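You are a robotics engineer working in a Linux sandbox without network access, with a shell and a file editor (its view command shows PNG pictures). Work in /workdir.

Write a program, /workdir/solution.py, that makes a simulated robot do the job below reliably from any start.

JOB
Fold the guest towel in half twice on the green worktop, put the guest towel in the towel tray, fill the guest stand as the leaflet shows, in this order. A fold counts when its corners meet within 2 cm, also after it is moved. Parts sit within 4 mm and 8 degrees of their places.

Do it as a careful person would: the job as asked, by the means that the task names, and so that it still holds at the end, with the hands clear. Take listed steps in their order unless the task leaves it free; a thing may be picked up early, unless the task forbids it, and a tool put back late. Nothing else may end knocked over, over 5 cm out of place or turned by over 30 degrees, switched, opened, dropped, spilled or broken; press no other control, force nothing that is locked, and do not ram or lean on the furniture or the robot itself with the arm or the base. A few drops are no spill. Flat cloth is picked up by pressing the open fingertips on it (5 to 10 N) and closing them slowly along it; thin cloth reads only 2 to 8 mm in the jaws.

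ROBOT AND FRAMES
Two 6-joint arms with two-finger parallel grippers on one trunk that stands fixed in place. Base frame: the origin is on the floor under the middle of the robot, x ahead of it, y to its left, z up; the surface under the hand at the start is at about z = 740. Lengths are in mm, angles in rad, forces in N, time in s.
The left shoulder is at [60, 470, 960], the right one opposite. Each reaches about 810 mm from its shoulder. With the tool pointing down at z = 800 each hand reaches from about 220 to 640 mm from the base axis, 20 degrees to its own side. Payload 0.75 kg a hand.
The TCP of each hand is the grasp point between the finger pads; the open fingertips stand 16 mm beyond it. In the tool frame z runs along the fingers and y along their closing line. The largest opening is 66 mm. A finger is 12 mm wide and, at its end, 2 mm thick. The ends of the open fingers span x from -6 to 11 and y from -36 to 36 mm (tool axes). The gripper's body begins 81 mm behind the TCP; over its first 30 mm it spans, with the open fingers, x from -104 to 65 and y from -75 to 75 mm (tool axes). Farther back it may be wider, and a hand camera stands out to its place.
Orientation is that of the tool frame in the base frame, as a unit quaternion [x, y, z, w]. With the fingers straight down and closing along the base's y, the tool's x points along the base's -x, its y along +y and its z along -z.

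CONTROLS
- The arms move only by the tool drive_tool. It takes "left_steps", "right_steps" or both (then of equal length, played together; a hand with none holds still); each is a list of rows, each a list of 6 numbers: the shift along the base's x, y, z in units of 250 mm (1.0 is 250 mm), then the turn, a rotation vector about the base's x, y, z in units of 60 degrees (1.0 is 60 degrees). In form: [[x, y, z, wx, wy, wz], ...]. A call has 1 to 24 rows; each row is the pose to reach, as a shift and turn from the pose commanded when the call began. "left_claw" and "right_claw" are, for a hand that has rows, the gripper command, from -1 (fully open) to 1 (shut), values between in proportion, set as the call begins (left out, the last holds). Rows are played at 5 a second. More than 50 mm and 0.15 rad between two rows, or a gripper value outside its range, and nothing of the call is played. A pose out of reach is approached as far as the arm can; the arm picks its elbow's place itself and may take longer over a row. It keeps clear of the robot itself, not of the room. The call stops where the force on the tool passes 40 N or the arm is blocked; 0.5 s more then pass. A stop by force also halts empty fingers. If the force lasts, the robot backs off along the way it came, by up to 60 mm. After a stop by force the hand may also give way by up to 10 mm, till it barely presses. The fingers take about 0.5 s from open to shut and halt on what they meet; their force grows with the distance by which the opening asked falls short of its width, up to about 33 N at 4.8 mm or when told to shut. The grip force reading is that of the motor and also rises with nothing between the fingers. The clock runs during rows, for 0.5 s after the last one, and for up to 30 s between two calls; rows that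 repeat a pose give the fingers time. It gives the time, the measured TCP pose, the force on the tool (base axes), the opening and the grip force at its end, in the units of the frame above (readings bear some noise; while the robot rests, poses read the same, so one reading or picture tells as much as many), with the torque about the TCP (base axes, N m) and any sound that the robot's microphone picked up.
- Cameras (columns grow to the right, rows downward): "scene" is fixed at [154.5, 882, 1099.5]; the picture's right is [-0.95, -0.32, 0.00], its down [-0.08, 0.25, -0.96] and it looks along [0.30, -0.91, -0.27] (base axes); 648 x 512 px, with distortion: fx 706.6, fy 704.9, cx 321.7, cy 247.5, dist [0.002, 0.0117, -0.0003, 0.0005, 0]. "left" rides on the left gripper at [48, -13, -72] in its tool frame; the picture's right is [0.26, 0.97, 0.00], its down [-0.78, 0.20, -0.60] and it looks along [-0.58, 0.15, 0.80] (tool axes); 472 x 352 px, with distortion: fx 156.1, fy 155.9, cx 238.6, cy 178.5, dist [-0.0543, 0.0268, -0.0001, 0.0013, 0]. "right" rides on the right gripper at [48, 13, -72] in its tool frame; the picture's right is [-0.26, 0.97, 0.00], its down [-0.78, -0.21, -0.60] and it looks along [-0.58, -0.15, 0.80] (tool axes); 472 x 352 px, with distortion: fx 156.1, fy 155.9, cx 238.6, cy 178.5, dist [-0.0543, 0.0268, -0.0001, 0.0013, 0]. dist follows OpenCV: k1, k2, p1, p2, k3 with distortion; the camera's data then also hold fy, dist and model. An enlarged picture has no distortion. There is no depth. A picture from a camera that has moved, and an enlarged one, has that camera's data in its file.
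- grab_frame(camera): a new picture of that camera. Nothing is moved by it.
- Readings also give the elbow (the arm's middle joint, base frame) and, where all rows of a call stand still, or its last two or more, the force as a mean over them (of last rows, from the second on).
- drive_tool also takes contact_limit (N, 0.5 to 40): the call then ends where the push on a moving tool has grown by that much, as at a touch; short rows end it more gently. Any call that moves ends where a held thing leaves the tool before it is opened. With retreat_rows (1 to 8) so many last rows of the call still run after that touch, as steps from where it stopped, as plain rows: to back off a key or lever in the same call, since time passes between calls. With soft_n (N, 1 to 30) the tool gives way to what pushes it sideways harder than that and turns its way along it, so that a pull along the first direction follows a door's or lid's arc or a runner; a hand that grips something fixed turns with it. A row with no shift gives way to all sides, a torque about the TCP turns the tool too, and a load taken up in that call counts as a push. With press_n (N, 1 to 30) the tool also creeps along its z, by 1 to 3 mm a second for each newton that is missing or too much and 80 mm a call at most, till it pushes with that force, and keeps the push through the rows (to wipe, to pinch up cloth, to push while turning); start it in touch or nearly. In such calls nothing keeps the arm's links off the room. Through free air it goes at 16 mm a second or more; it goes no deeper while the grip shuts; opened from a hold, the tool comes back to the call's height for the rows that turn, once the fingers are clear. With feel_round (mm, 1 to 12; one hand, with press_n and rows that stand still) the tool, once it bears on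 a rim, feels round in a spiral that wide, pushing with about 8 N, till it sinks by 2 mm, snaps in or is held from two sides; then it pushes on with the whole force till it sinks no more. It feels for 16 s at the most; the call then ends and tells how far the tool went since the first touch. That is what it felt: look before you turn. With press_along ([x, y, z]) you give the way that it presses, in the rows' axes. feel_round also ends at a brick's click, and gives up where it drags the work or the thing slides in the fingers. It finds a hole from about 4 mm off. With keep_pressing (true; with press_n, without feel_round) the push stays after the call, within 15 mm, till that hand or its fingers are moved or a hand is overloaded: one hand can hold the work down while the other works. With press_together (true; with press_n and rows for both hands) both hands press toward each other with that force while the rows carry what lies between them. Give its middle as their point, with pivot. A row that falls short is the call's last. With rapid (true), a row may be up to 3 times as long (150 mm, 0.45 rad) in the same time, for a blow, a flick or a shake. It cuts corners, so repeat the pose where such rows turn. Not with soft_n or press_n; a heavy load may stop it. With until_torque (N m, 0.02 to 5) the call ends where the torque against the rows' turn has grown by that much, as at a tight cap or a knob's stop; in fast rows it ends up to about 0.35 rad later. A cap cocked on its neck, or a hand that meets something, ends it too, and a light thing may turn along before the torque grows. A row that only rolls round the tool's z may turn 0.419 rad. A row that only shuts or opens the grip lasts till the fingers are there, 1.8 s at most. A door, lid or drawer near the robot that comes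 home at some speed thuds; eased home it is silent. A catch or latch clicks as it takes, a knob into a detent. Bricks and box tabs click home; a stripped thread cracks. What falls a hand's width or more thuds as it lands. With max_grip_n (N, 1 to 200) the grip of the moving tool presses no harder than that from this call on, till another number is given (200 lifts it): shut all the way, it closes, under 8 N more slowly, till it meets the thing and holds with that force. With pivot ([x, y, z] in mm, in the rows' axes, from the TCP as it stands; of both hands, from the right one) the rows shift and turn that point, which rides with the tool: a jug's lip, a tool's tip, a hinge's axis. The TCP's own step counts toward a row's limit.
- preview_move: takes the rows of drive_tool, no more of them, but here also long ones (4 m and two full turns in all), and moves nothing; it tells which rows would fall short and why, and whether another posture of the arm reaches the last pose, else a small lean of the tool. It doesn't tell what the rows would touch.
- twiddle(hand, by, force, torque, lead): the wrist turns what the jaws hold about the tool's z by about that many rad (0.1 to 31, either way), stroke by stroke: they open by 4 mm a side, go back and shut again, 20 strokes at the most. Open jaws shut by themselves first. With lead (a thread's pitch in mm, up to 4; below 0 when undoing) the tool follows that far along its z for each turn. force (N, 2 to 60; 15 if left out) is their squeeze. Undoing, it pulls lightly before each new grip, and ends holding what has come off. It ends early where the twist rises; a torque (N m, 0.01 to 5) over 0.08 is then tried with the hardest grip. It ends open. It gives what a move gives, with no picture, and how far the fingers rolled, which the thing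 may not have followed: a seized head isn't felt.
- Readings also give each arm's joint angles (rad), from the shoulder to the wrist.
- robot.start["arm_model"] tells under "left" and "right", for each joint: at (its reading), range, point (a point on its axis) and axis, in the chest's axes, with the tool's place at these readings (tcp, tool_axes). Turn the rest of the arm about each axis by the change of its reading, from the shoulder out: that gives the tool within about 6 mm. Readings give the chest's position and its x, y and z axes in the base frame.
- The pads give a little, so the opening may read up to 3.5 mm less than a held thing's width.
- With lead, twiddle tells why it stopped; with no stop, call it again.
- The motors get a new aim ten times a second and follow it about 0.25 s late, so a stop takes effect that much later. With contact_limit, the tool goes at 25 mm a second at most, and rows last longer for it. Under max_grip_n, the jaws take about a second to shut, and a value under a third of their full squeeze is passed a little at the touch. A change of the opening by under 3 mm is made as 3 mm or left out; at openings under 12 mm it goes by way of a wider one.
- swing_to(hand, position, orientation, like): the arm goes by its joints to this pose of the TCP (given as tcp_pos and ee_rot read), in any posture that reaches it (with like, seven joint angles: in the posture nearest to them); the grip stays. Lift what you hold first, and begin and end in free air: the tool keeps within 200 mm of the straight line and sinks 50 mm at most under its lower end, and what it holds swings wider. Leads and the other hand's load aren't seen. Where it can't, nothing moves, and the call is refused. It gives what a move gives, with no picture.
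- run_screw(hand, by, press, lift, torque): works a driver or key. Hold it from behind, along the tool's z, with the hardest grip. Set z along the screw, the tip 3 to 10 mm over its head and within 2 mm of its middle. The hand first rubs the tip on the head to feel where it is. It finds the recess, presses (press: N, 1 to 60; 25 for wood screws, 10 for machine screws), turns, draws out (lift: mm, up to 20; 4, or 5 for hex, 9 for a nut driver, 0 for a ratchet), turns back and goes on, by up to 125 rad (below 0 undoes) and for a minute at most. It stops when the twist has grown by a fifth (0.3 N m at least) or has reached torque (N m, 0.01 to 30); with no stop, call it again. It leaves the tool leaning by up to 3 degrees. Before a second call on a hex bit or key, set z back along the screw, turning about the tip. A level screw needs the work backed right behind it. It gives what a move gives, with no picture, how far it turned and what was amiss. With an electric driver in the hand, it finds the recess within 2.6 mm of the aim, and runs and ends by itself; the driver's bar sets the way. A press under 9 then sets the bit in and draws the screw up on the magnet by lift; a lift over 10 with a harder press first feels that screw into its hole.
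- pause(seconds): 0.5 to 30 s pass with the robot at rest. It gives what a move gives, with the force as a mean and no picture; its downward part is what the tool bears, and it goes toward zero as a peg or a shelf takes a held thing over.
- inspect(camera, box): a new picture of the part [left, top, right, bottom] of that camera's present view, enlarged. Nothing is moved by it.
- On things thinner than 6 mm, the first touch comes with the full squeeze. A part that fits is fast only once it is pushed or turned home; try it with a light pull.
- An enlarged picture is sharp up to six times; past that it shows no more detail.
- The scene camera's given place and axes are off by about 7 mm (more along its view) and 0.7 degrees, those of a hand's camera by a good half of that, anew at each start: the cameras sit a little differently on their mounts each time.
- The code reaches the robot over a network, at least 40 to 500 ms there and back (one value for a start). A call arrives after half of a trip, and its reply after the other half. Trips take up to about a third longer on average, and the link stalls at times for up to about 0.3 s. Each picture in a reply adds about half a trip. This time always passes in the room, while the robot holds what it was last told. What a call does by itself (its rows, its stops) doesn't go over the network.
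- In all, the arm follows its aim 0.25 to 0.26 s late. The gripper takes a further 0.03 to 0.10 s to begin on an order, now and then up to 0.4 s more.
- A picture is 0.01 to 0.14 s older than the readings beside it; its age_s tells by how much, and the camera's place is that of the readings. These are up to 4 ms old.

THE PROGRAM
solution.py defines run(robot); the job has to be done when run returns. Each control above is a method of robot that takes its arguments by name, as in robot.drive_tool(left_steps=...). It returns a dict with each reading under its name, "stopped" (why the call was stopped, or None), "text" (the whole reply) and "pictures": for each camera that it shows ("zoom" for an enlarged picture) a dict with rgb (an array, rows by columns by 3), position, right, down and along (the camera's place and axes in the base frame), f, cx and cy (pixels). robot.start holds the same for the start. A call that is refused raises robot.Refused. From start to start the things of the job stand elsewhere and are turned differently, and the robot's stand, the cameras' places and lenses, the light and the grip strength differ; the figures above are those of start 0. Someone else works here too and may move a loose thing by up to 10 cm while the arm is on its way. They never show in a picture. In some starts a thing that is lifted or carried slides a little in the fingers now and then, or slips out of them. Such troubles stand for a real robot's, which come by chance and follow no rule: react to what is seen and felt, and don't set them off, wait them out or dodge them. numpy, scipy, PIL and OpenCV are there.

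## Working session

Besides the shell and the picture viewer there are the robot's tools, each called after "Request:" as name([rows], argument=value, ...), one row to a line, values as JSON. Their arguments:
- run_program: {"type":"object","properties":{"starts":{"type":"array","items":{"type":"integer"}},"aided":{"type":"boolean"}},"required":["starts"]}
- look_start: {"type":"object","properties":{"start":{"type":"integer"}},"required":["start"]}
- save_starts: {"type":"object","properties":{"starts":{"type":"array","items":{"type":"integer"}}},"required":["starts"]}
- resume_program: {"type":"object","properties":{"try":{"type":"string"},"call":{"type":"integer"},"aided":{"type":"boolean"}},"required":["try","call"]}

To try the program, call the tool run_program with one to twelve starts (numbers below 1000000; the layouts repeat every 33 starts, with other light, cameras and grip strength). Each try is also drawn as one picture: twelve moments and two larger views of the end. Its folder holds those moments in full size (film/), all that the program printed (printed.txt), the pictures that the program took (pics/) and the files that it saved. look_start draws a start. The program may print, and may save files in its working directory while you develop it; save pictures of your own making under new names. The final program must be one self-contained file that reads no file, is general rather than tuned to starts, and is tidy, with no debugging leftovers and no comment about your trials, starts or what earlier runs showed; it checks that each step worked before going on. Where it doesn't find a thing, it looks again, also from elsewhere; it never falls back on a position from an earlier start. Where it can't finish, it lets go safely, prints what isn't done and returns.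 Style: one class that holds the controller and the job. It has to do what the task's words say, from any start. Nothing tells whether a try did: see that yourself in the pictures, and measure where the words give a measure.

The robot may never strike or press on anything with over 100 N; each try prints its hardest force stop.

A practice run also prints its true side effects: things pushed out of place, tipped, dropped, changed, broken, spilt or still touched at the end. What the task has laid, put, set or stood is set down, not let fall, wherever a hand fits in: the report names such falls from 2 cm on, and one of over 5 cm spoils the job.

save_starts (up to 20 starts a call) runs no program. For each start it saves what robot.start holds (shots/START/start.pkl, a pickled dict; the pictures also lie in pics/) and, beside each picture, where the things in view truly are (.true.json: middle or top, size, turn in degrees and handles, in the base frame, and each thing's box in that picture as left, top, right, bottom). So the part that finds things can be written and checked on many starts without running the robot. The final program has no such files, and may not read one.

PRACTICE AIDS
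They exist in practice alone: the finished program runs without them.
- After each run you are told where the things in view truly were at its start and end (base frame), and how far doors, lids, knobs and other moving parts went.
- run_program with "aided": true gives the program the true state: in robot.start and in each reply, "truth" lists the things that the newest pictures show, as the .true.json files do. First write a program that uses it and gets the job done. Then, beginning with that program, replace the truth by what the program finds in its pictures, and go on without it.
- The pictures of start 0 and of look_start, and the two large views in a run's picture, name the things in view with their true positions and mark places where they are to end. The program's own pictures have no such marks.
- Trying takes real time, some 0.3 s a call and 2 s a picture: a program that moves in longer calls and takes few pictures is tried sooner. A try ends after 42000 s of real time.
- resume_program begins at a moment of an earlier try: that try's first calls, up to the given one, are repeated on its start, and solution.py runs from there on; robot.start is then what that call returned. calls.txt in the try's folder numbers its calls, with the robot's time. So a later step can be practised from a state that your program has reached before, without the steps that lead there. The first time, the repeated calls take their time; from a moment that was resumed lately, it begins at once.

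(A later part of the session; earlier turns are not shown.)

```bash
cd /workdir; cmp solution.py dev/fin87.py && echo same; wc -l solution.py; ls runs | tail -14; cat runs/087_start395/printed.txt; ls src
```

```text
same
2139 solution.py
085_start357
086_start357
087_start384
087_start385
087_start386
087_start387
087_start388
087_start389
087_start390
087_start391
087_start392
087_start393
087_start394
087_start395
Mishap: the fingers miss the hanging towel
The job is done.
00_head.py
10_motion.py
20_vision.py
30_survey.py
40_cloth_vision.py
50_parts.py
60_towel.py
70_job.py
90_run.py
```

```bash
cd /workdir; ls runs/087_start395; ls runs/087_start395/film; ls runs/087_start395/pics | wc -l; cat dev/sheet.py; cat dev/pr.py; cat dev/ev.py
```

```text
calls.txt
film
film.png
pics
printed.txt
solution.py
00_0s.png
01_47s.png
02_82s.png
03_134s.png
04_193s.png
05_301s.png
06_424s.png
07_586s.png
08_687s.png
09_850s.png
10_994s.png
11_1206s.png
336
import sys,glob,cv2,numpy as np,re
run,a,b=sys.argv[1],int(sys.argv[2]),int(sys.argv[3]); step=int(sys.argv[4]) if len(sys.argv)>4 else 1
fs=sorted([(int(f.split('/')[-1].split('_')[0]),f) for f in glob.glob(f'/workdir/runs/{run}/pics/*.png')])
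fs=[(n,f) for n,f in fs if a<=n<=b][::step][:16]
ims=[]
for n,f in fs:
    im=cv2.resize(cv2.imread(f),(472,352)); cv2.putText(im,f.split('/')[-1][:-4],(5,20),0,0.6,(0,255,255),2); ims.append(im)
while len(ims)%4: ims.append(np.zeros_like(ims[0]))
cv2.imwrite('/workdir/view/sheet.png',np.vstack([np.hstack(ims[i:i+4]) for i in range(0,len(ims),4)]))
"""picture replay of an unaided run"""
import sys,glob,json,pickle,importlib.util,numpy as np,cv2,copy
from scipy.spatial.transform import Rotation
np.set_printoptions(suppress=True,precision=2,linewidth=200)
def module(sol):
    sp=importlib.util.spec_from_file_location('sol',sol); S=importlib.util.module_from_spec(sp); sp.loader.exec_module(S); return S
class Fake:
    Refused=KeyError
    def __init__(s,S,run):
        s.S=S; s.dir=f'/workdir/runs/{run}/pics'; s.start=pickle.load(open(f'/workdir/shots/{run.split("start")[1]}/start.pkl','rb'))
        s.files=sorted((int(f.split('/')[-1].split('_')[0]),f) for f in glob.glob(s.dir+'/*.png'))[3:]; s.i=0; s.log=[]
        s.state={k:copy.deepcopy(v) for k,v in s.start.items() if k!='pictures'}
        s.j=j=S.Job(s); j.state=s.state; s.mount={}
        for h in S.HANDS:
            p,r,_=j.chain(h,j.joints(h)); c=s.start['pictures'][h]
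            s.mount[h]=((np.array(c['position'])-p)@r, np.array([c['right'],c['down'],c['along']])@r)
    def seek(s,n): s.i=next(i for i,(m,f) in enumerate(s.files) if m>=n)
    def pic(s):
        n,f=s.files[s.i]; s.i+=1; s.n=n; s.log=[0]*n
        return dict(json.load(open(f[:-3]+'json')),rgb=cv2.imread(f)[...,::-1].copy()),f
    def place(s,h,c):
        j=s.j; rot=Rotation.from_matrix(np.array([c['right'],c['down'],c['along']]).T@s.mount[h][1]).as_matrix(); pos=np.array(c['position'])-rot@s.mount[h][0]
        q=np.array(s.start[h+'_joint angles'])[s.S.JOINTS]
        for _ in range(3): q=j.solve(h,pos,rot,q,j.chain)
        Q=np.zeros(7); Q[s.S.JOINTS]=q; s.state[h+'_joint angles']=Q; s.state[h+'_tcp_pos']=pos
    def drive_tool(s,**k):
        for h in s.S.HANDS:
            if h+'_claw' in k: s.state[h+'_gripper_width']=33*(1-k[h+'_claw'])
        return dict(s.state,text='',stopped=None)
    def grab_frame(s,camera):
        c,f=s.pic(); assert camera in f,(camera,f)
        if camera!='scene': s.place(camera,c)
        return dict(s.state,pictures={camera:c})
    def inspect(s,camera,box): return dict(s.state,pictures={'zoom':s.pic()[0]})
    def hold(s,h,name):
        S,j=s.S,s.j; c,_=s.pic(); s.i-=1; s.place(h,c); t=j.things[name]; s.state[h+'_gripper_width']=2*t.size[0]-2; j.state=s.state
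        rot=j.pose(h)[1]; held=S.Bag(thing=t,side=0,tilt=np.arctan2(-rot[2,0],-rot[2,2]),yaw=np.pi/2,pinch=np.array([0,0,S.TIP-t.pinch[1]]),width=j.width(h),slip=np.zeros(5),misses=0)
        held.pos,held.rot=j.held_pose(held,held.slip); j.held[h]=held; t.known=t.seated=False
    def look(s,search=True):
        j=s.j; h='left' if 'left' in s.files[s.i][1] else 'right'; sp=j.spot_all; got={}
        def spot_all(v,a,names):
            r=sp(v,a,names); got.update({k:w.copy() for k,w in r.items()}); return r
        j.spot_all=spot_all; v=j.look(h,s.S.THINGS if search else ()); del j.spot_all
        print(s.n,'spot',got.get('stand'),'est',j.estimate[j.things['stand'].slots],j.things['stand'].known,{k[:3]+k[-1]:'%d/%.2f/%.2f'%(len(e.points),e.share,e.fit) for k,e in v.fitted.items()})
        return v
    def draw(s,v,name):
        S,j=s.S,s.j; pal=np.array([(60,140,60),(220,220,220),(60,220,160),(160,160,0),(220,60,0),(180,40,150),(0,0,230),(0,120,255),(50,110,150),(0,230,230),(50,50,50),(0,0,0)],np.uint8)
        im=cv2.resize(pal[v.labels],None,fx=2,fy=2,interpolation=0)
        for n,e in v.fitted.items():
            for p in e.pixels: cv2.circle(im,tuple((p*2).astype(int)),2,(255,0,255),-1)
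        t=j.things['stand']; pos,rot=j.place_of(t); cv2.polylines(im,[cv2.convexHull((2*S.project(v,pos+t.pieces[0]@rot.T)).astype(np.int32))],True,(255,255,0),1)
        cv2.imwrite(f'/workdir/view/{name}.png',im); return im
import numpy as np,sys
for l in sys.stdin:
    n,c=l.split(None,1); c=np.array(c.split(),float).reshape(4,3); d=np.linalg.norm(c[:,None]-c,axis=-1)
    print(n,'e %.1f'%np.linalg.norm(c[:,None,:2]-c[:,:2],axis=-1).max(),'3d %.1f'%d.max(),'dz',np.ptp(c[:,2]),'pairs',[round(d[a,b],1).item() for a,b in((0,1),(2,3),(0,3),(1,2))])
```

```bash
cd /workdir; cat src/60_towel.py
```

```text
    # ------------------------------------------------------------------ making room

    def choose_bench(self):
        """Where and along which heading to fold: clear of what stays put, all grips within reach, not quite as before."""
        centres = box_points(np.arange(380, 541, 8.0), np.arange(-260, 101, 8.0), TABLE)
        cloth = box_points(np.linspace(-120, 130, 11), np.linspace(-150, 150, 13), 0)
        spots = np.dstack([MAP_POINTS, np.full(MAP_SHAPE, CLOTH)])
        free = (self.ground.margin > 0) & (self.clearance(spots, PARTS + ["towel"]) > 0)
        margin = (ndimage.distance_transform_edt(free) - ndimage.distance_transform_edt(~free)).astype(np.float32) * CELL
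        options = []
        for way in np.arange(0.4, 1.01, 0.05):
            frame = turn(UP * way).T
            room = sample(margin, to_cells(centres[:, None] + cloth @ frame)[..., ::-1]).min(1)
            merit = 40 * (1 - np.exp(-room / 25)) - 0.1 * length(centres - (430, -80, TABLE)) - 15 * abs(way - 0.6)
            merit -= 0.3 * np.maximum(length((centres + (78, 30, 0) @ frame - self.arms["left"].shoulder)[:, :2]) - 665, 0)
            for tried in self.benches:
                merit -= 5 * np.exp(-(length(centres - tried.middle) / 20) ** 2 - ((way - tried.way) / 0.12) ** 2)
            for hand, place, across, roll, tilt in BENCH_GRIPS:
                rot = self.hem_axes(way - across * np.pi / 2, SIDES[hand], roll, tilt)
                grips = centres + at(place, 0) @ frame - TIP * rot[:, 2]
                merit -= np.maximum(self.stretch(hand, grips, rot) - ARM_REACH, 0) + 60 * ~self.reaches(hand, grips, rot, np.inf)
            options.append(Bag(middle=centres[merit.argmax()], way=way, merit=merit.max(), room=room[merit.argmax()]))
        return max(options, key=lambda option: option.merit)

    def out_of_the_way(self, points, thing, spare=15.0):
        """Whether the thing, at these points, is safe from the cloth and from the hands that fold it."""
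        tall = thing.size[2] > 20
        local = np.abs((points - self.bench.middle) @ turn(UP * self.bench.way))[..., :2]
        gap = length(np.maximum(local - (110, 140), 0)) - (105 if tall else 55)
        hanging = ring(0, 50, (0, HANGERS["left"][1]), (HANGERS["left"][0], 0))
        swept = np.vstack([np.argwhere(self.ground.towel), to_cells(hanging)])
        around = ndimage.distance_transform_edt(~paint(MAP_SHAPE, [swept[:, ::-1]])) * CELL
        cells = tuple(np.moveaxis(np.clip(to_cells(points).astype(int), 0, np.array(MAP_SHAPE) - 1), -1, 0))
        return np.minimum(gap, around[cells] - (45 if tall else 20)) > thing.size[1] + spare

    def clear_bench(self):
        """Sets the parts aside that stand where the towel is to be handled, as far as there is room for them."""
        def parked(thing):
            return thing.moves >= 3 or self.out_of_the_way(self.place_of(thing)[0], thing, 0)

        for _ in range(2 * len(PARTS)):
            worth = {thing.name: self.plan_parking(thing).worth + 0.1 * thing.size[2]
                     for thing in map(self.things.get, PARTS) if thing.known and not parked(thing)}
            if max(worth.values(), default=-np.inf) == -np.inf:
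                worth and print("LEFT STANDING", list(worth))  # DEBUG
                return
            thing = self.things[max(worth, key=worth.get)]
            self.bring(thing, lambda: parked(thing), lambda: self.plan_parking(thing))

    def plan_parking(self, thing):
        """A move out of the way or, failing that, to a spot from which the other hand can take over."""
        plan = self.plan_detour(thing, self.out_of_the_way)
        if plan.merit < -10:
            plan = self.plan_detour(thing)
            plan.worth -= 30
        return plan

    # ------------------------------------------------------------------ holding cloth

    @staticmethod
    def hem_axes(way, side, roll, tilt):
        """Fingers that close along a heading, the hand leaned back by `roll` and to its camera's side by `tilt`."""
        return turn(np.cross(heading(way), UP) * roll) @ tool_axes(way - side * np.pi / 2, tilt)

    def hem_pose(self, hand, tips, way, roll=0.0, tilt=0.3):
        """The pose with the fingertips at a point, leaned otherwise where reach, wrist or crossbeam ask for it."""
        for eased in np.arange(roll, roll - 0.7, -0.05):
            rot = self.hem_axes(way, SIDES[hand], eased, tilt)
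            rot = self.steerable(hand, tips - TIP * rot[:, 2], rot)[1]
            if self.reaches(hand, tips - TIP * rot[:, 2], rot, ARM_LENGTH):
                break
        return tips - TIP * rot[:, 2], rot

    def edge_pose(self, hand, edge, way, opening, roll, tilt):
        """The pose with one fingertip on the worktop just outside an edge and the other on the cloth."""
        tips = edge + heading(way) * (opening / 2 * np.cos(roll) - 5) + UP * opening / 2 * np.sin(roll)
        pos, rot = self.hem_pose(hand, tips, way, roll, tilt)
        return pos + UP * 6 * abs(rot[2, 0]), rot

    def top_pose(self, hand, point, yaws, opening):
        """The pose with both fingertips on the cloth, at the first of these yaws that can be had."""
        skip = ["towel"] + ["tray"] * int(self.inside_tray(point) > 45)
        for yaw in yaws:
            for tilt in np.arange(0, 0.76, 0.04):
                rot = tool_axes(yaw, tilt)
                pos = at(point, TABLE + 6 * np.sin(tilt)) - TIP * rot[:, 2]
                if (self.reaches(hand, pos + np.outer((0, 40), UP), rot).all()
                        and self.hand_clearance(pos + 5 * UP, rot, opening, skip) > 0):
                    return pos, rot
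        return None

    def holds_cloth(self, hand):
        return 0.1 < self.width(hand) < 25

    def pinch(self, poses, opening, hover=18, scoop=()):
        """Presses the fingertips down, shuts them and lifts. Lets go again unless every hand has cloth.

        For several layers the lower finger scoops along the worktop first, in stages of (opening, advance).
        """
        def above(*heights):
            return {hand: [(pos + UP * height, rot) for height in heights] for hand, (pos, rot) in poses.items()}

        self.follow(above(hover + 17, hover), grip=dict.fromkeys(poses, opening), hold=1, max_grip_n=FULL_GRIP)
        self.settle({hand: way[0] for hand, way in above(hover).items()}, 1.5)
        self.follow(above(hover / 3), pace=6, hold=1)
        self.stay(poses, 7, press_n=7, press_along=[0, 0, -1])
        self.note("pressed", [(self.pose(h)[0] - poses[h][0]).round(1) for h in poses], pic=False)  # DEBUG
        for width, advance in scoop:
            shifts = {hand: advance * unit(at(rot[:, 1] * rot[2, 1], 0)) for hand, (_, rot) in poses.items()}
            self.stay(poses, 5, grip=width, shifts=shifts, press_n=7, press_along=[0, 0, -1])
        self.stay(poses, 3, grip=0, press_n=7, press_along=[0, 0, -1])
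        try:
            self.carry(above(35), pace=15, hold=1)
            self.note("pinched")  # DEBUG
            return True
        except Trouble:
            self.note("missed")  # DEBUG
            self.follow(above(8), pace=15)
            self.stay(poses, 2, grip=opening + 6)
            self.follow(above(50))
            return False

    def carry(self, paths, **options):
        self.follow(paths, **options)
        if not all(map(self.holds_cloth, paths)):
            raise Trouble("the towel slipped out")

    def abreast(self, hem, span, *stages, aside=0.0, tilt=0.3):
        """Paths for the two hands side by side. A stage is (ahead of the hem, above the worktop, roll)."""
        frame = turn(UP * hem.way)
        return {hand: [self.hem_pose(hand, hem.middle + frame @ (far, side * span / 2 + aside, high), hem.way, roll, tilt)
                       for far, high, roll in stages] for hand, side in SIDES.items()}

    def bench_line(self, ahead, left=0.0):
        return Bag(middle=self.bench.middle + turn(UP * self.bench.way) @ (ahead, left, 0), way=self.bench.way)

    def let_towel_down(self):
        """Lays down the cloth that the hands still hold, drawn out so that its lower end lies free, and opens them."""
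        holders = [hand for hand in HANDS if self.bench and self.holds_cloth(hand)]
        if not holders:
            return
        self.rest(*[hand for hand in HANDS if hand not in holders])
        paths = {}
        for hand in holders:
            pos, rot = self.pose(hand)
            if len(holders) == 1 and pos[2] > TABLE + 70:
                stages = (-120, 500), (-90, 380), (100, 150), (70, 50)
                points = [self.bench_line(far).middle + UP * high for far, high in stages]
                paths[hand] = [self.within_reach(hand, point, tool_axes(self.outward(hand, point))) for point in points]
            else:
                lowered = at(pos, min(pos[2], TABLE + 70))
                paths[hand] = [self.within_reach(hand, lowered, tool_axes(bearing(rot[:, 1]) - np.pi / 2, 0.35))]
        try:
            self.follow(paths, pace=25)
        finally:
            self.stay(holders, 2, grip=OPEN)

    # ------------------------------------------------------------------ opening the towel out

    def heap_end(self, earlier=(0, 0), head_start=0.0):
        """The towel's middle, and a pose to pinch it just inside the end that sticks out most and that the right hand gets at.

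        An end that was chosen earlier counts as sticking out by `head_start` more.
        """
        points = MAP_POINTS[self.ground.towel]
        if not len(points):
            raise Trouble("the towel isn't to be seen")
        middle = at(points.mean(0), TABLE)
        worth = length(points - middle[:2] + (25, 0)) + head_start * (length(points - earlier[:2]) < 40)
        for _ in range(8):
            tip = at(points[worth.argmax()], TABLE)
            inward = unit(at(points[length(points - tip[:2]) < 80].mean(0), TABLE) - tip)
            pose = self.top_pose("right", tip + 45 * inward, self.outward("right", tip) + np.array([0, 0.6, -0.6]), 56)
            if pose:
                return Bag(middle=middle, tip=tip, inward=inward, pose=pose)
            worth[length(points - tip[:2]) < 60] = 0
        raise Trouble("the towel is out of reach")

    def take_heap(self):
        """The right hand takes the towel, however it lies, by one of its ends. Returns the towel's middle."""
        self.rest("left")
        end = self.heap_end()
        for attempt in range(6):
            self.travel({"right": self.viewpoint("right", end.tip + 45 * end.inward, 130)}, grip={"right": OPEN})
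            seen = self.see_towel("right", CLOTH + 4) is not None
            before, end = end, self.heap_end(end.tip, 25 + 20 * attempt)
            if (seen and length(end.tip - before.tip) < 25 + 20 * attempt
                    and self.pinch({"right": (end.pose[0] + end.inward * (0, 8, -6)[attempt % 3], end.pose[1])}, 56, 26)):
                return end.middle
            if not seen or attempt % 2 == 0:
                self.travel({"right": self.viewpoint("right", end.middle, 280)})
                self.see_towel("right", CLOTH + 4)
                end = self.heap_end()
        raise Trouble("the fingers don't get hold of the towel")

    def hang_up(self, hand, middle):
        """Lifts the towel over its middle, so that it sweeps over nothing, till it hangs free."""
        pos, hanger = self.pose(hand)[0], HANGERS[hand]
        points = pos + 55 * UP, at(middle, TABLE + 260), at((middle + hanger) / 2, TABLE + 480), hanger
        self.rest(OTHER[hand])
        self.carry({hand: [self.hanging_pose(hand, point) for point in points]})

    def hanging_pose(self, hand, pos, tilt=0.3, twist=0.0):
        """A pose for the upper hand, leaned no farther than its wrist can steer."""
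        yaw = self.outward(hand, pos) + twist
        while tilt > 0.8 and self.wrist_bend(hand, pos, tool_axes(yaw, tilt)) < 0.3:
            tilt -= 0.05
        return self.within_reach(hand, pos, tool_axes(yaw, tilt))

    @staticmethod
    def side_pose(hand, point, back, aside, up, tilt=1.5):
        """A pose near a point, the fingers level and pointing across, toward the other arm."""
        way = -SIDES[hand] * np.pi / 2
        return point + turn(UP * way) @ (-back, aside * SIDES[hand], up), tool_axes(way, tilt)

    def find_lowest_point(self, hand, twist):
        """Brings the lowest point of the hanging towel to a handy height and sights it from several places, or gives None."""
        def sight(station, near, within):
            self.follow({hand: [self.side_pose(hand, tip, *station)]}, hold=4, grip={hand: OPEN}, max_grip_n=FULL_GRIP)
            return self.lowest_ray(hand, near, within)

        holder, hanger = OTHER[hand], HANGERS[OTHER[hand]]
        tip = at(hanger, TABLE + 230)
        self.follow({hand: [self.side_pose(hand, tip, 210, 30, 30, 1.5 if twist else 0.8)]}, grip={hand: OPEN}, pace=40)
        if twist:
            self.carry({holder: [self.hanging_pose(holder, self.pose(holder)[0], 1.5, twist)]}, hold=4)
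        for _ in range(5):
            seen, top = sight((170, -35, 0), hanger, 140), self.pose(holder)[0]
            if not seen:
                return None
            origin, ray = seen
            point = origin + ray * 230 / length(ray[:2])
            sink = np.clip(point[2] - tip[2], top[2] - hanger[2], 100)
            if abs(sink) < 50:
                break
            self.carry({holder: [self.hanging_pose(holder, top - UP * sink, 1.5 if twist else 1.0, twist)]})
        tip, information = point, 0.15 * np.eye(3) - 0.145 * np.outer(ray, ray)
        pull = information @ tip
        for station in ((110, -85, 25), (80, 0, 25), (55, -5, 10)):
            seen = sight(station, tip, 80)
            if seen:
                across = np.eye(3) - np.outer(seen[1], seen[1])
                information, pull = information + across, pull + across @ seen[0]
                tip = tip + np.clip(np.linalg.solve(information, pull) - tip, -70, 70)
            self.note("tip", tip, pic=None)  # DEBUG
            if abs(tip[2] - TABLE - 240) > 100 or length((tip - hanger)[:2]) > 150:
                return None
        return tip

    def take_lowest_point(self, hand):
        """Takes the lowest point of the hanging towel, from the side and from below. Returns how far down it was.

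        After a miss the towel is turned, so that the fingers meet the faces of the corner and not its edges.
        """
        for attempt, twist in enumerate((0, 0.75, -0.75, 0.3, -0.3)):
            tip = self.find_lowest_point(hand, twist)
            if tip is None:
                self.note("unseen")  # DEBUG
                continue
            stations = (45, 0, -14), (0, 0, -14), (-2 * attempt, 0, 15 + 2 * attempt)
            self.follow({hand: [self.side_pose(hand, tip, *station) for station in stations]}, pace=15, hold=1)
            self.stay([hand], 3, grip=0)
            self.note("took", length(self.pose("left")[0] - self.pose("right")[0]))  # DEBUG
< truncated lines 265-297 >
...and, True
            self.note("passed")  # DEBUG
        raise Trouble("the towel doesn't fall open")

    def lay_diagonal(self, low, reach):
        """Draws the towel over the worktop by its diagonal, which lays the two free corners out. The right hand lets go."""
        def place(hand, far, high):
            return self.bench.middle + ahead * far + UP * high + right * ((hand == "right") * reach - 205)

        way = self.bench.way / 2
        ahead, right = heading(way), heading(way - np.pi / 2)
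        axes = {"left": tool_axes(way - np.pi / 2, 0.6), "right": tool_axes(way + 1.1, 0.4)}
        self.draw_apart(low, place(low, -140, 320), way - SIDES[low] * np.pi / 2, np.pi / 2, axes)
        self.note("diagonal", low)  # DEBUG
        self.carry({hand: [self.within_reach(hand, place(hand, *stage), axes[hand])
                           for stage in ((-140, 255), (35, 155), (75, 90))] for hand in HANDS}, hold=1, pace=20)
        self.move("right", place("right", 75, 60) - 25 * right, hold=1)
        self.stay(["right"], 2, grip=OPEN)

    def take_free_corner(self):
        """The right hand takes the flat corner nearest to the one in the left hand. Returns how far apart they lay, or None."""
        way, held = self.bench.way / 2, self.pose("left")[0]
        for attempt in range(2):
            view = self.viewpoint("right", held + turn(UP * way) @ (-150, -140, 0), 200, way + 0.3 + 0.5 * attempt)
            self.travel({"right": view}, grip={"right": OPEN})
            corners = self.flat_corners(self.see_towel("right"))
            self.note("crown", [(int(length(c.tip - held)), round(c.flaw, 1)) for c in corners])  # DEBUG
            corners = [one for one in corners if 135 < length(one.tip - held) < LONG and one.flaw < 6.8
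                       and one.inward @ heading(way) > 0.5]
            if corners:
                corner = min(corners, key=lambda one: length(one.tip - held))
                across = bearing(corner.inward) - np.pi / 4
                pose = self.edge_pose("right", corner.tip + INSET * heading(across + np.pi / 2), across, 40, 0.1, 0.35)
                if self.pinch({"right": pose}, 40):
                    return length(corner.tip - held)
        return None

    def spread_out(self):
        """Hangs the towel by the two corners and lays its lower half out flat.

        The diagonal fold leaves the cloth wound round the left corner, so that hand rises first and unwinds it.
        """
        def paths(span, *stages, unwound=2.3, aside=0.0):
            both = self.abreast(line, span, *stages, aside=aside)
            both["left"] = [(pos - 20 * UP, rot @ turn(UP * -unwound)) for pos, rot in both["left"]]
            return both

        line = self.bench_line(-100, 14)
        line.way -= 0.08
        nearer = max(length((self.bench_line(-64, 92).middle - self.arms["left"].shoulder)[:2]) - 625, 0)
        rising = paths(250, (130, 220, 0), unwound=0.7)["left"] + paths(160, (30, 520, 0), aside=nearer)["left"]
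        following = [self.hem_pose("right", self.bench_line(-80, left).middle + UP * high, line.way, 0, tilt)
                     for left, high, tilt in ((-25, 180, 0.3), (nearer - 55, 330, 0.8))]
        self.carry({"left": rising, "right": following}, hold=3)
        self.carry(paths(222, (-70, 425, 0), aside=nearer / 2), hold=4)
        self.note("edge")  # DEBUG
        stages = (-70, 405, 0), (25, 367, 0), (110, 320, 0), (215, 170, 0), (225, 95, 0), (210, 50, 0)
        self.carry(paths(222, *stages), pace=20, hold=1)
        self.stay(HANDS, 2, grip=50)
        self.follow(paths(222, (190, 130, 0)))
        self.follow(paths(240, (130, 190, 0), unwound=1.0))

    def open_out(self):
        """Gets the towel to lie with one short hem flat. Returns where that should be."""
        holder, middle, apart = "right", self.take_heap(), None
        for _ in range(4):
            self.hang_up(holder, middle)
            self.lay_diagonal(*self.take_diagonal(holder, by_corner=bool(apart)))
            apart = self.take_free_corner()
            if apart and apart < SHORT + 10:
                self.spread_out()
                return Bag(**vars(self.bench_line(-90)), width=SHORT)
            if apart:
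                self.stay(["left"], 2, grip=OPEN)
            holder, middle = "right" if apart else "left", self.bench.middle
        raise Trouble("the towel doesn't open out")

    # ------------------------------------------------------------------ folding

    def look_down(self, middle, way):
        """Both hands' outlines of the towel, from its two sides."""
        self.follow(self.abreast(Bag(middle=middle, way=way), 230, (0, 190, 0)), hold=2, grip=dict.fromkeys(HANDS, OPEN))
        return [self.see_towel(hand) for hand in HANDS]

    def find_hem(self, hem):
        """The pair of clean corners, a hem's width apart, that is most like the hem expected."""
        outlines = self.look_down(hem.middle + 40 * heading(hem.way), hem.way)
        corners = [corner for outline in outlines for corner in self.flat_corners(outline)]
        self.note("dump", [(c.tip[:2].astype(int).tolist(), round(c.flaw, 1)) for c in corners])  # DEBUG
        options = []
        for left in corners:
            for right in corners:
                found = self.hem_between(left.tip, right.tip)
                skew = max(abs(wrap(bearing(one.inward) - found.way + side * np.pi / 4))
                           for one, side in ((left, 1), (right, -1)))
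                if abs(found.width - hem.width) < 18 and abs(wrap(found.way - hem.way)) < 0.7 and skew < 0.3:
                    options.append((left.flaw + right.flaw, found))
        if not options:
            raise Trouble("the towel's hem doesn't lie flat")
        found = min(options, key=lambda option: option[0])[1]
        return Bag(middle=found.middle, way=found.way, width=hem.width)

    def take_hem(self, find, opening, roll, tilts, scoop=()):
        """Both hands take the hem that `find` gives, each close to a corner."""
        for _ in range(5):
            hem = find()
            span = hem.width - 2 * INSET
            self.follow(self.abreast(hem, max(span, 200), (15, 150, 0)))
            self.follow(self.abreast(hem, span + 20, (15, 75, 0)), hold=2, grip=dict.fromkeys(HANDS, opening))
            if self.see_hem(hem, 32) == len(HANDS):
                to_left = heading(hem.way + np.pi / 2) * (hem.width / 2 - INSET)
                if self.pinch({hand: self.edge_pose(hand, hem.middle + side * to_left, hem.way, opening, roll, tilt)
                               for (hand, side), tilt in zip(SIDES.items(), tilts)}, opening, scoop=scoop):
                    return hem
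        raise Trouble("the fingers don't get hold of the hem")

    def close_fold(self, foot, sense, roll, height, bite, aside, seers):
        """Brings the hem in the hands over to the lower corners, which lie at about `foot`, and lets go.

        With sense 1 the hands come from the far side, with -1 from the near side.
        Returns how far the cloth now sticks out beyond the lower corner under the right hand.
        """
        def paths(*stages, tilt=0.3):
            return self.abreast(foot, span, *[(sense * far, high, lean) for far, high, lean in stages], aside=aside, tilt=tilt)

        span, short = foot.width - 2 * INSET + 2, 55
        for attempt in range(4):
            stage = bite + short, max(32 + 0.6 * short, 60), 0.6 * roll
            self.carry(paths(stage, tilt=0.3 if span > 200 else 0.42), pace=15, hold=2)
            seen = self.see_hem(foot, 60 + 10 * attempt, sense, seers)
            if seen == len(seers):
                break
            short = 25 if seen and short > 25 else min(short + 25, 105)
        else:
            raise Trouble("the lower corners don't lie flat")
        self.carry(paths((bite + 14, height + 18, roll)), pace=15, hold=2)
        self.see_hem(foot, 20, sense, seers)
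        self.carry(paths((bite, height, roll)), pace=10, hold=1)
        self.note("end")  # DEBUG
        self.follow(paths((bite - 9, height + 3, roll)), grip=dict.fromkeys(HANDS, 18), hold=1)
        span += 10
        self.follow(paths((bite - 22, height + 14, roll), (bite - 28, height + 50, roll)), 20, 2, dict.fromkeys(HANDS, 44))
        lower = foot.middle
        self.see_hem(foot, 30, sense, ["right"])
        self.note("jut", (foot.middle - lower) @ turn(UP * self.bench.way), pic=None)  # DEBUG
        return foot.middle - lower

    def first_fold(self, hem):
        """Hangs the towel by a hem, lays its lower half down and brings the hem back over it.

        The hem is laid a little aside, since the second fold shifts the inner layer against the outer one.
        """
        hem = self.take_hem(lambda: self.find_hem(hem), 36, 0.1, (0.35, 0.35))
        span, foot = SHORT - 2 * INSET, Bag(**vars(self.bench_line(-LONG / 4)), width=SHORT)
        self.carry(self.abreast(hem, span, (100, 210, 0), (100, 400, 0)))
        self.carry(self.abreast(foot, span, (-70, 400, 0), aside=-9), hold=5, pace=25)
        self.note("hang")  # DEBUG
        self.carry(self.abreast(foot, span, (30, 364, 0), (120, 322, 0), (245, 166, 0), (160, 120, 0.1)), pace=20)
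        jut = self.close_fold(foot, 1, roll=0.5, height=18, bite=23, aside=-9, seers=HANDS)
        return Bag(middle=foot.middle + heading(foot.way) * LONG / 4, way=foot.way, jut=jut)

    def second_fold(self, sheet):
        """Lifts the left edge, draws the towel in till the right edge is within reach, and lays the one on the other.

        How thick the cloth reads in the right hand tells how much of it the fingers have taken.
        """
        def left_edge():
            self.measure_fold(sheet, HALVED, (10, 22))
            way = sheet.way - np.pi / 2
            return Bag(middle=sheet.middle - heading(way) * sheet.size[1] / 2, way=way, width=sheet.size[0])

        edge = self.take_hem(left_edge, 44, 0.3, (0.45, 0.2), scoop=((36, 4), (26, 5), (14, 5)))
        span, ahead = edge.width - 2 * INSET, heading(edge.way)
        bite = np.interp(self.width("right"), (5.3, 6.5, 8.2, 9.5), (23, 33, 33, 27)) + self.extra_bite
        for drawn in range(120, 200, 10):
            farthest = edge.middle + turn(UP * edge.way) @ (SHORT - 22 - drawn, span / 2, 0)
            if length((farthest - self.arms["left"].shoulder)[:2]) < 670:
                break
        foot = Bag(middle=edge.middle + ahead * (SHORT + 10 - drawn), way=edge.way, width=edge.width)
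        self.carry(self.abreast(edge, span, (10, 70, 0), (105 - drawn, 150, 0), tilt=0.43), pace=15, hold=1)
        self.note("hang", drawn)  # DEBUG
        self.carry(self.abreast(foot, span, (-140, 120, -0.1), (-105, 95, -0.25), tilt=0.43), pace=15)
        jut = self.close_fold(foot, -1, roll=-0.5, height=26, bite=bite, aside=0, seers=["right"])
        if max(length(jut), length(sheet.jut + jut)) > 12.5:
            self.extra_bite = np.clip(self.extra_bite + 0.12 * jut @ ahead, 0, 5)
            raise Trouble("the towel's corners don't meet")
        return Bag(middle=foot.middle - heading(foot.way) * SHORT / 4, way=foot.way + np.pi / 2)

    @staticmethod
    def check_fold(sheet, size, slack):
        """A folded towel has its proper size and fills its rectangle only if its corners meet."""
        if (np.abs(sheet.size - size) > slack).any() or sheet.fill < 0.86:
            raise Trouble("the towel's corners don't meet")

    def measure_fold(self, sheet, size, slack):
        """Brings up to date where the folded towel lies, and checks the fold."""
        for _ in range(2):
            before = sheet.middle
            vars(sheet).update(vars(self.sheet(self.look_down(sheet.middle, sheet.way), sheet.way)))
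            if length(sheet.middle - before) < 35:
                break
        self.note("sheet", sheet)  # DEBUG
        self.check_fold(sheet, size, slack)

    # ------------------------------------------------------------------ the tray

    def take_pack(self, pack):
        """The right hand lifts the folded towel close to where its corners meet, all four layers in its fingers."""
        for _ in range(4):
            self.measure_fold(pack, QUARTERED, (11, 10))
            way = pack.way
            edge = pack.middle + turn(UP * way) @ (-pack.size[0] / 2, -OFF_CENTRE, 0)
            self.rest("left")
            self.follow(self.single_file(edge, way, (20, 0, 110, 0)), hold=2)
            seen = self.sheet([self.see_towel("right", TABLE + 12)], way)
            self.note("close", pic=None)  # DEBUG
            pose = self.edge_pose("right", edge, way, 60, 0.4, 0.0)
            if length(seen.middle - pack.middle) < 15 and self.pinch({"right": pose}, 60, 28, ((50, 5), (40, 4), (28, 0))):
                stages = (30, 0, 50, 0.4), (80, 0, 120, 0), (120, 0, 225, 0)
                return self.carry(self.single_file(edge, way, *stages), pace=20, hold=2)
        raise Trouble("the fingers don't get hold of the folded towel")

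    def single_file(self, origin, way, *stages):
        """A path for the right hand alone. A stage is (ahead of the origin, to its left, above it, roll)."""
        return {"right": [self.hem_pose("right", origin + turn(UP * way) @ place, way, roll, 0.0) for *place, roll in stages]}

    def inside_tray(self, points):
        """How far these points are inside the tray's walls."""
        pos, rot = self.place_of(self.things["tray"])
        return (TRAY_INSIDE - np.abs((points[..., :2] - pos[:2]) @ rot[:2, :2])).min(-1)

    def stow(self, pack):
        """Draws the folded towel into the tray, and looks whether it lies inside and is still folded."""
        tray = self.things["tray"]
        self.take_pack(pack)
        self.note("lift")  # DEBUG
        for _ in range(3):
            middle, rot = self.place_of(tray)
            way = bearing(rot[:, 1] * np.sign(rot[0, 1]))
            end = middle + heading(way) * (LONG / 4 + 12) + 4 * UP
            self.carry(self.single_file(end, way, (15, 0, 225, 0)), pace=25, hold=4)
            self.look("right", ["tray"])
            self.note("over", self.place_of(tray)[0] - middle)  # DEBUG
            if length(self.place_of(tray)[0] - middle) < 8:
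                break
        stages = (15, 0, 178, 0), (-50, -6, 148, 0.25), (-136, -18, 60, 0.25), (-175, -OFF_CENTRE, 22, 0.25)
        self.carry(self.single_file(end, way, *stages), pace=15, hold=2)
        self.stay(["right"], 2, grip=50)
        self.follow(self.single_file(end, way, (-183, -OFF_CENTRE, 47, 0.25), (-190, -OFF_CENTRE, 85, 0.25)), pace=20)
        self.travel({"right": self.viewpoint("right", middle, 240)}, grip={"right": OPEN})
        outline = self.see_towel("right", TABLE + 20)
        self.note("stowed", self.sheet([outline], way), self.inside_tray(outline.points).min())  # DEBUG
        self.check_fold(self.sheet([outline], way), QUARTERED, (14, 12))
        if self.inside_tray(outline.points).min() < -2:
            raise Trouble("the towel lies on the tray's rim")
```

```bash
cd /workdir; cat src/40_cloth_vision.py; cat src/70_job.py
```

```text
    # ------------------------------------------------------------------ seeing the towel

    def towel_outline(self, view, z=CLOTH):
        """The towel's outline at height z, anticlockwise in 2 mm steps, and where it is seen against something else."""
        mask = np.isin(view.labels, [LABEL[name] for name in ("orange", "red", "wood")])
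        surely = ndimage.binary_opening(view.labels == LABEL["orange"], np.ones((9, 9)))
        for thing in self.things.values():
            if thing.known and set(thing.colours) & {"red", "wood", "yellow"}:
                pos, rot = self.place_of(thing)
                if (pos - view.pos) @ view.rot[2] > 60:
                    shape = grow(paint(mask.shape, [project(view, pos + piece @ rot.T) for piece in thing.pieces]), 2)
                    mask &= ~shape | surely & (thing.name == "stand")
        cells = np.indices(MAP_SHAPE).transpose(1, 2, 0)
        seen = (np.dstack([from_cells(cells), np.full(MAP_SHAPE, z)]) - view.pos) @ view.rot.T
        pixels = np.clip(seen[..., :2] / np.maximum(seen[..., 2:], 1e-3) * view.focal + view.centre, -9, 9000)
        labels = sample(view.labels, pixels, outside=LABEL["hidden"])
        cover = sample(cv2.GaussianBlur(mask.astype(np.float32), (0, 0), 0.7), pixels, True)
        patches, count = ndimage.label(cv2.morphologyEx((cover > 0.5).astype(np.uint8), cv2.MORPH_OPEN, np.ones((2, 2))))
        near = length(from_cells(cells) - view.pos[:2]) < 2.2 * (view.pos[2] - z)
        worth = ndimage.sum(near & (labels == LABEL["orange"]), patches, np.arange(count + 1)) * (np.arange(count + 1) > 0)
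        if worth.max() * CELL ** 2 < 2500:
            return None
        patch = grow(patches == worth.argmax(), 2)
        fine = cv2.resize(cover * patch, None, fx=2, fy=2) > 0.5
        contours = cv2.findContours(fine.astype(np.uint8), cv2.RETR_EXTERNAL, cv2.CHAIN_APPROX_NONE)[0]
        points = from_cells(max(contours, key=len)[:, 0, ::-1] / 2 - 0.25)
        points = ndimage.gaussian_filter1d(points, 1.0, axis=0, mode="wrap")
        points = np.vstack([points, points[0]])
        way = np.r_[0, np.cumsum(length(np.diff(points, axis=0)))]
        points = np.stack([np.interp(np.arange(0, way[-1], 2.0), way, column) for column in points.T], 1)
        hidden = grow(labels == LABEL["hidden"], 3.5)
        clear = sample(hidden.astype(np.uint8), to_cells(points)[None, :, ::-1], outside=1)[0] == 0
        return Bag(points=points, clear=clear, mask=(cover > 0.5) & patch, hidden=hidden,
                   shade=sample(view.tone[..., 2].astype(np.float32), pixels, True))

    @staticmethod
    def flat_corners(outline):
        """The outline's right-angled corners, best first. A low `flaw` means straight edges and even shade."""
        if outline is None:
            return []
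        points, count = outline.points, len(outline.points)
        ahead, behind = (unit(np.roll(points, -k, 0) - points) for k in (14, -14))
        sharpness = (ahead * behind).sum(1) - 9 * (ahead[:, 0] * behind[:, 1] < ahead[:, 1] * behind[:, 0])
        corners = []
        for i in np.nonzero((sharpness == ndimage.maximum_filter1d(sharpness, 21, mode="wrap")) & (sharpness > -0.5))[0]:
            lines, bends = [], []
            for side in (1, -1):
                index = (i + side * np.arange(3, 23)) % count
                index = index[:np.argmin(np.r_[outline.clear[index], False])]
                if len(index) < 12:
                    break
                near = points[index]
                way = np.linalg.svd(near - near.mean(0))[2][0]
                way = way * np.sign(way @ (near[-1] - near[0]))
                lines.append((near.mean(0), way)), bends.append(np.std(near @ [-way[1], way[0]]))
            if len(lines) < 2:
                continue
            (a, u), (b, v) = lines
            skew = abs(np.arcsin(np.clip(u @ v, -1, 1)))
            if skew > 0.6:
                continue
            tip = a + u * np.linalg.solve(np.c_[u, -v], b - a)[0]
            grid = np.stack(np.meshgrid(np.arange(5, 56, 2.0), np.arange(5, 56, 2.0)), -1).reshape(-1, 2)
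            grid = grid[length(grid) < 62]
            cells = to_cells(tip + grid @ np.array([u, v]))[None, :, ::-1]
            free = sample(outline.hidden.astype(np.uint8), cells)[0] == 0
            shade = sample(cv2.GaussianBlur(outline.shade, (0, 0), 1.0), cells, True)[0][free]
            uneven = np.std(shade) if free.mean() > 0.5 else 0.1
            flaw = skew / 0.12 + max(bends) / 0.8 + uneven / 0.025 + length(tip - points[i]) / 4
            corners.append(Bag(tip=at(tip, TABLE), inward=unit(at(u + v, 0)), flaw=flaw))
        return sorted(corners, key=lambda corner: corner.flaw)

    @staticmethod
    def corner_near(outline, guess, edges, within):
        """The corner close to a guess whose edges run off in these two directions, or None."""
        if outline is None:
            return None
        local = (outline.points[outline.clear] - guess[:2]) @ edges[:, :2].T
        near = local[length(local) < within + 15]
        if not len(near):
            return None
        tip = near[near.sum(1).argmin()].copy()
        for k in (0, 1, 0, 1):
            across, along = (local - tip).T[[k, 1 - k]]
            band = (along > 12) & (along < 36) & (np.abs(across) < 0.8 * along)
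            if band.sum() < 4:
                return None
            tip[k] += np.median(across[band])
        return at(guess + tip @ edges, TABLE) if length(tip) < within else None

    def see_towel(self, hand, z=CLOTH):
        """Takes a picture, brings the map up to date with it and returns the towel's outline."""
        outline = self.towel_outline(self.look(hand, THINGS), z)
        if outline is not None:
            self.ground.towel = largest(outline.mask | self.ground.towel & outline.hidden)
        return outline

    def see_hem(self, hem, within, sense=1, hands=HANDS):
        """Brings a hem's place up to date. Returns how many of these hands saw their own corner of it.

        With sense 1 the cloth lies beyond the hem, with -1 before it.
        """
        ahead, left = heading(hem.way), heading(hem.way + np.pi / 2)
        guesses = [hem.middle + left * SIDES[hand] * hem.width / 2 for hand in hands]
        corners = [self.corner_near(self.see_towel(hand), guess, np.array([ahead * sense, -left * SIDES[hand]]), within)
                   for hand, guess in zip(hands, guesses)]
        self.note("back" if self.holds_cloth("left") else "hover", corners, pic=self.holds_cloth("left"))  # DEBUG
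        shifts = [corner - guess for corner, guess in zip(corners, guesses) if corner is not None]
        if len(shifts) == 2:
            if abs(length(corners[0] - corners[1]) - hem.width) > 16:
                return 0
            vars(hem).update(vars(self.hem_between(*corners)))
        elif shifts:
            hem.middle = hem.middle + shifts[0]
        return len(shifts)

    @staticmethod
    def hem_between(left, right):
        return Bag(middle=(left + right) / 2, way=bearing(left - right) - np.pi / 2, width=length(left - right))

    @staticmethod
    def sheet(outlines, way):
        """The smallest rectangle round the towel as these outlines have it, its first axis close to a heading."""
        outlines = [outline for outline in outlines if outline is not None]
        if not outlines:
            raise Trouble("the towel isn't to be seen")
        mask = np.any([one.mask for one in outlines], 0) & np.all([one.mask | one.hidden for one in outlines], 0)
        points = MAP_POINTS[largest(ndimage.binary_opening(mask, np.ones((3, 3))))]
        if len(points) < 100:
            raise Trouble("the pictures of the towel disagree")
        middle, _, angle = cv2.minAreaRect(points.astype(np.float32))
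        way += wrap(np.radians(angle) - way, np.pi / 2)
        size = np.ptp(points @ turn(UP * way)[:2, :2], axis=0)
        return Bag(middle=at(middle, TABLE), way=way, size=size, fill=len(points) * CELL ** 2 / size.prod())

    def lowest_ray(self, hand, near, within):
        """The camera's place, and its ray to the lowest point of the cloth that hangs near a plumb line, or None.

        Woodwork of a like colour is told from the cloth by its going on down, far below the camera.
        """
        view = self.picture(hand)
        ahead = at(near - view.pos, 0)
        slopes, sides = np.arange(-0.32, 1.7, 0.005), np.arange(-1, 1, 0.005)
        sides = sides[np.abs(sides) * length(ahead) < within + 50]
        rays = unit(ahead) + sides[:, None] * np.cross(UP, unit(ahead)) + slopes[:, None, None] * UP
        pixels = project(view, view.pos + 100 * rays)
        red, blue, light = sample(view.tone.astype(np.float32), pixels, True).transpose(2, 0, 1)
        warm = (red > 0.36) & (blue < 0.1) & (light > -2.6)
        hidden = ~warm & (sample(view.labels, pixels, outside=LABEL["hidden"]) == LABEL["hidden"])
        rooted = np.logical_and.accumulate(grow(warm | hidden, 2))
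        warm &= ~grow(rooted & ((rooted & warm)[slopes < -0.05].sum(0) > 5), 5)
        cloth = ndimage.binary_opening(warm & (red > 0.5), np.ones((4, 4)))
        patches, _ = ndimage.label(warm | hidden & grow(cloth, 30))
        main = patches == np.bincount(patches[cloth & (slopes > 0.15)[:, None]], minlength=1).argmax()
        cloth = ndimage.binary_propagation(cloth & main, mask=warm) & (np.abs(sides) * length(ahead) < within)
        return (view.pos, unit(rays[cloth][:16].mean(0))) if cloth.sum() > 60 else None

    # ------------------------------------------------------------------ the job

    def get_ready(self):
        self.calibrate_fingers()
        self.survey()

    def do_towel(self):
        """Opens the towel out, however it lies, folds it twice and lays it in the tray."""
        self.search(self.things["tray"])
        self.bench = self.choose_bench()
        self.benches.append(self.bench)
        self.clear_bench()
        print("CYCLE {}", fmt(self.bench))  # DEBUG
        self.stow(self.second_fold(self.first_fold(self.open_out())))

    def fill_stand(self):
        """Seats the parts in the leaflet's order, then looks whether they are all still there."""
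        parts = [self.things[name] for name in PARTS]
        for thing in parts:
            self.seat_part(thing)
        stand = self.place_of(self.things["stand"])[0]
        hand = "left" if stand[1] > 0 else "right"
        doubtful = [thing for thing in parts if all(other.seat[0] != thing.name for other in parts)]
        self.rest(OTHER[hand])
        for height, yaw in ((200, 0), (160, 0.7), (160, -0.7)):
            self.travel({hand: self.viewpoint(hand, stand, height, self.outward(hand, stand) + yaw)}, grip={hand: OPEN})
            view = self.look(hand, ["stand"])
            self.reseat()
            doubtful = [thing for thing in doubtful if thing.name not in view.seen and not self.shows(view, thing)]
            print("FINAL", len(self.robot.log), [thing.name for thing in doubtful])  # DEBUG
            if not doubtful:
                return self.rest(*HANDS)
        for thing in doubtful:
            self.unseat(view, thing)
        raise Trouble(f"the {doubtful[0].name} isn't in its place")

    def free_hands(self):
        """Sets down whatever the hands hold, and takes them out of the way."""
        for held in list(self.held.values()):
            self.bring(held.thing, lambda: True, lambda: self.plan_detour(held.thing))
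        self.let_towel_down()
        self.rest(*HANDS)

    def persist(self, step, tries):
        """Whether a step could be done. After each mishap it starts over, with free hands and a fresh look round."""
        for attempt in range(tries):
            try:
                if attempt:
                    self.free_hands()
                    self.survey()
                step()
                return True
            except Trouble as trouble:
                print("TROUBLE", len(self.robot.log), end=" ")  # DEBUG
                print("Mishap:", trouble)
        return False

    def run(self):
        steps = [(self.get_ready, 3, "finding the things"),
                 (self.do_towel, TOWEL_TRIES, "folding the towel and putting it in the tray"),
                 (self.fill_stand, 5, "filling the stand")]
        while steps and self.persist(*steps[0][:2]):
            steps.pop(0)
        if steps:
            self.persist(self.free_hands, 3)
        print("Not done: " + "; ".join(name for _, _, name in steps) if steps else "The job is done.")
```

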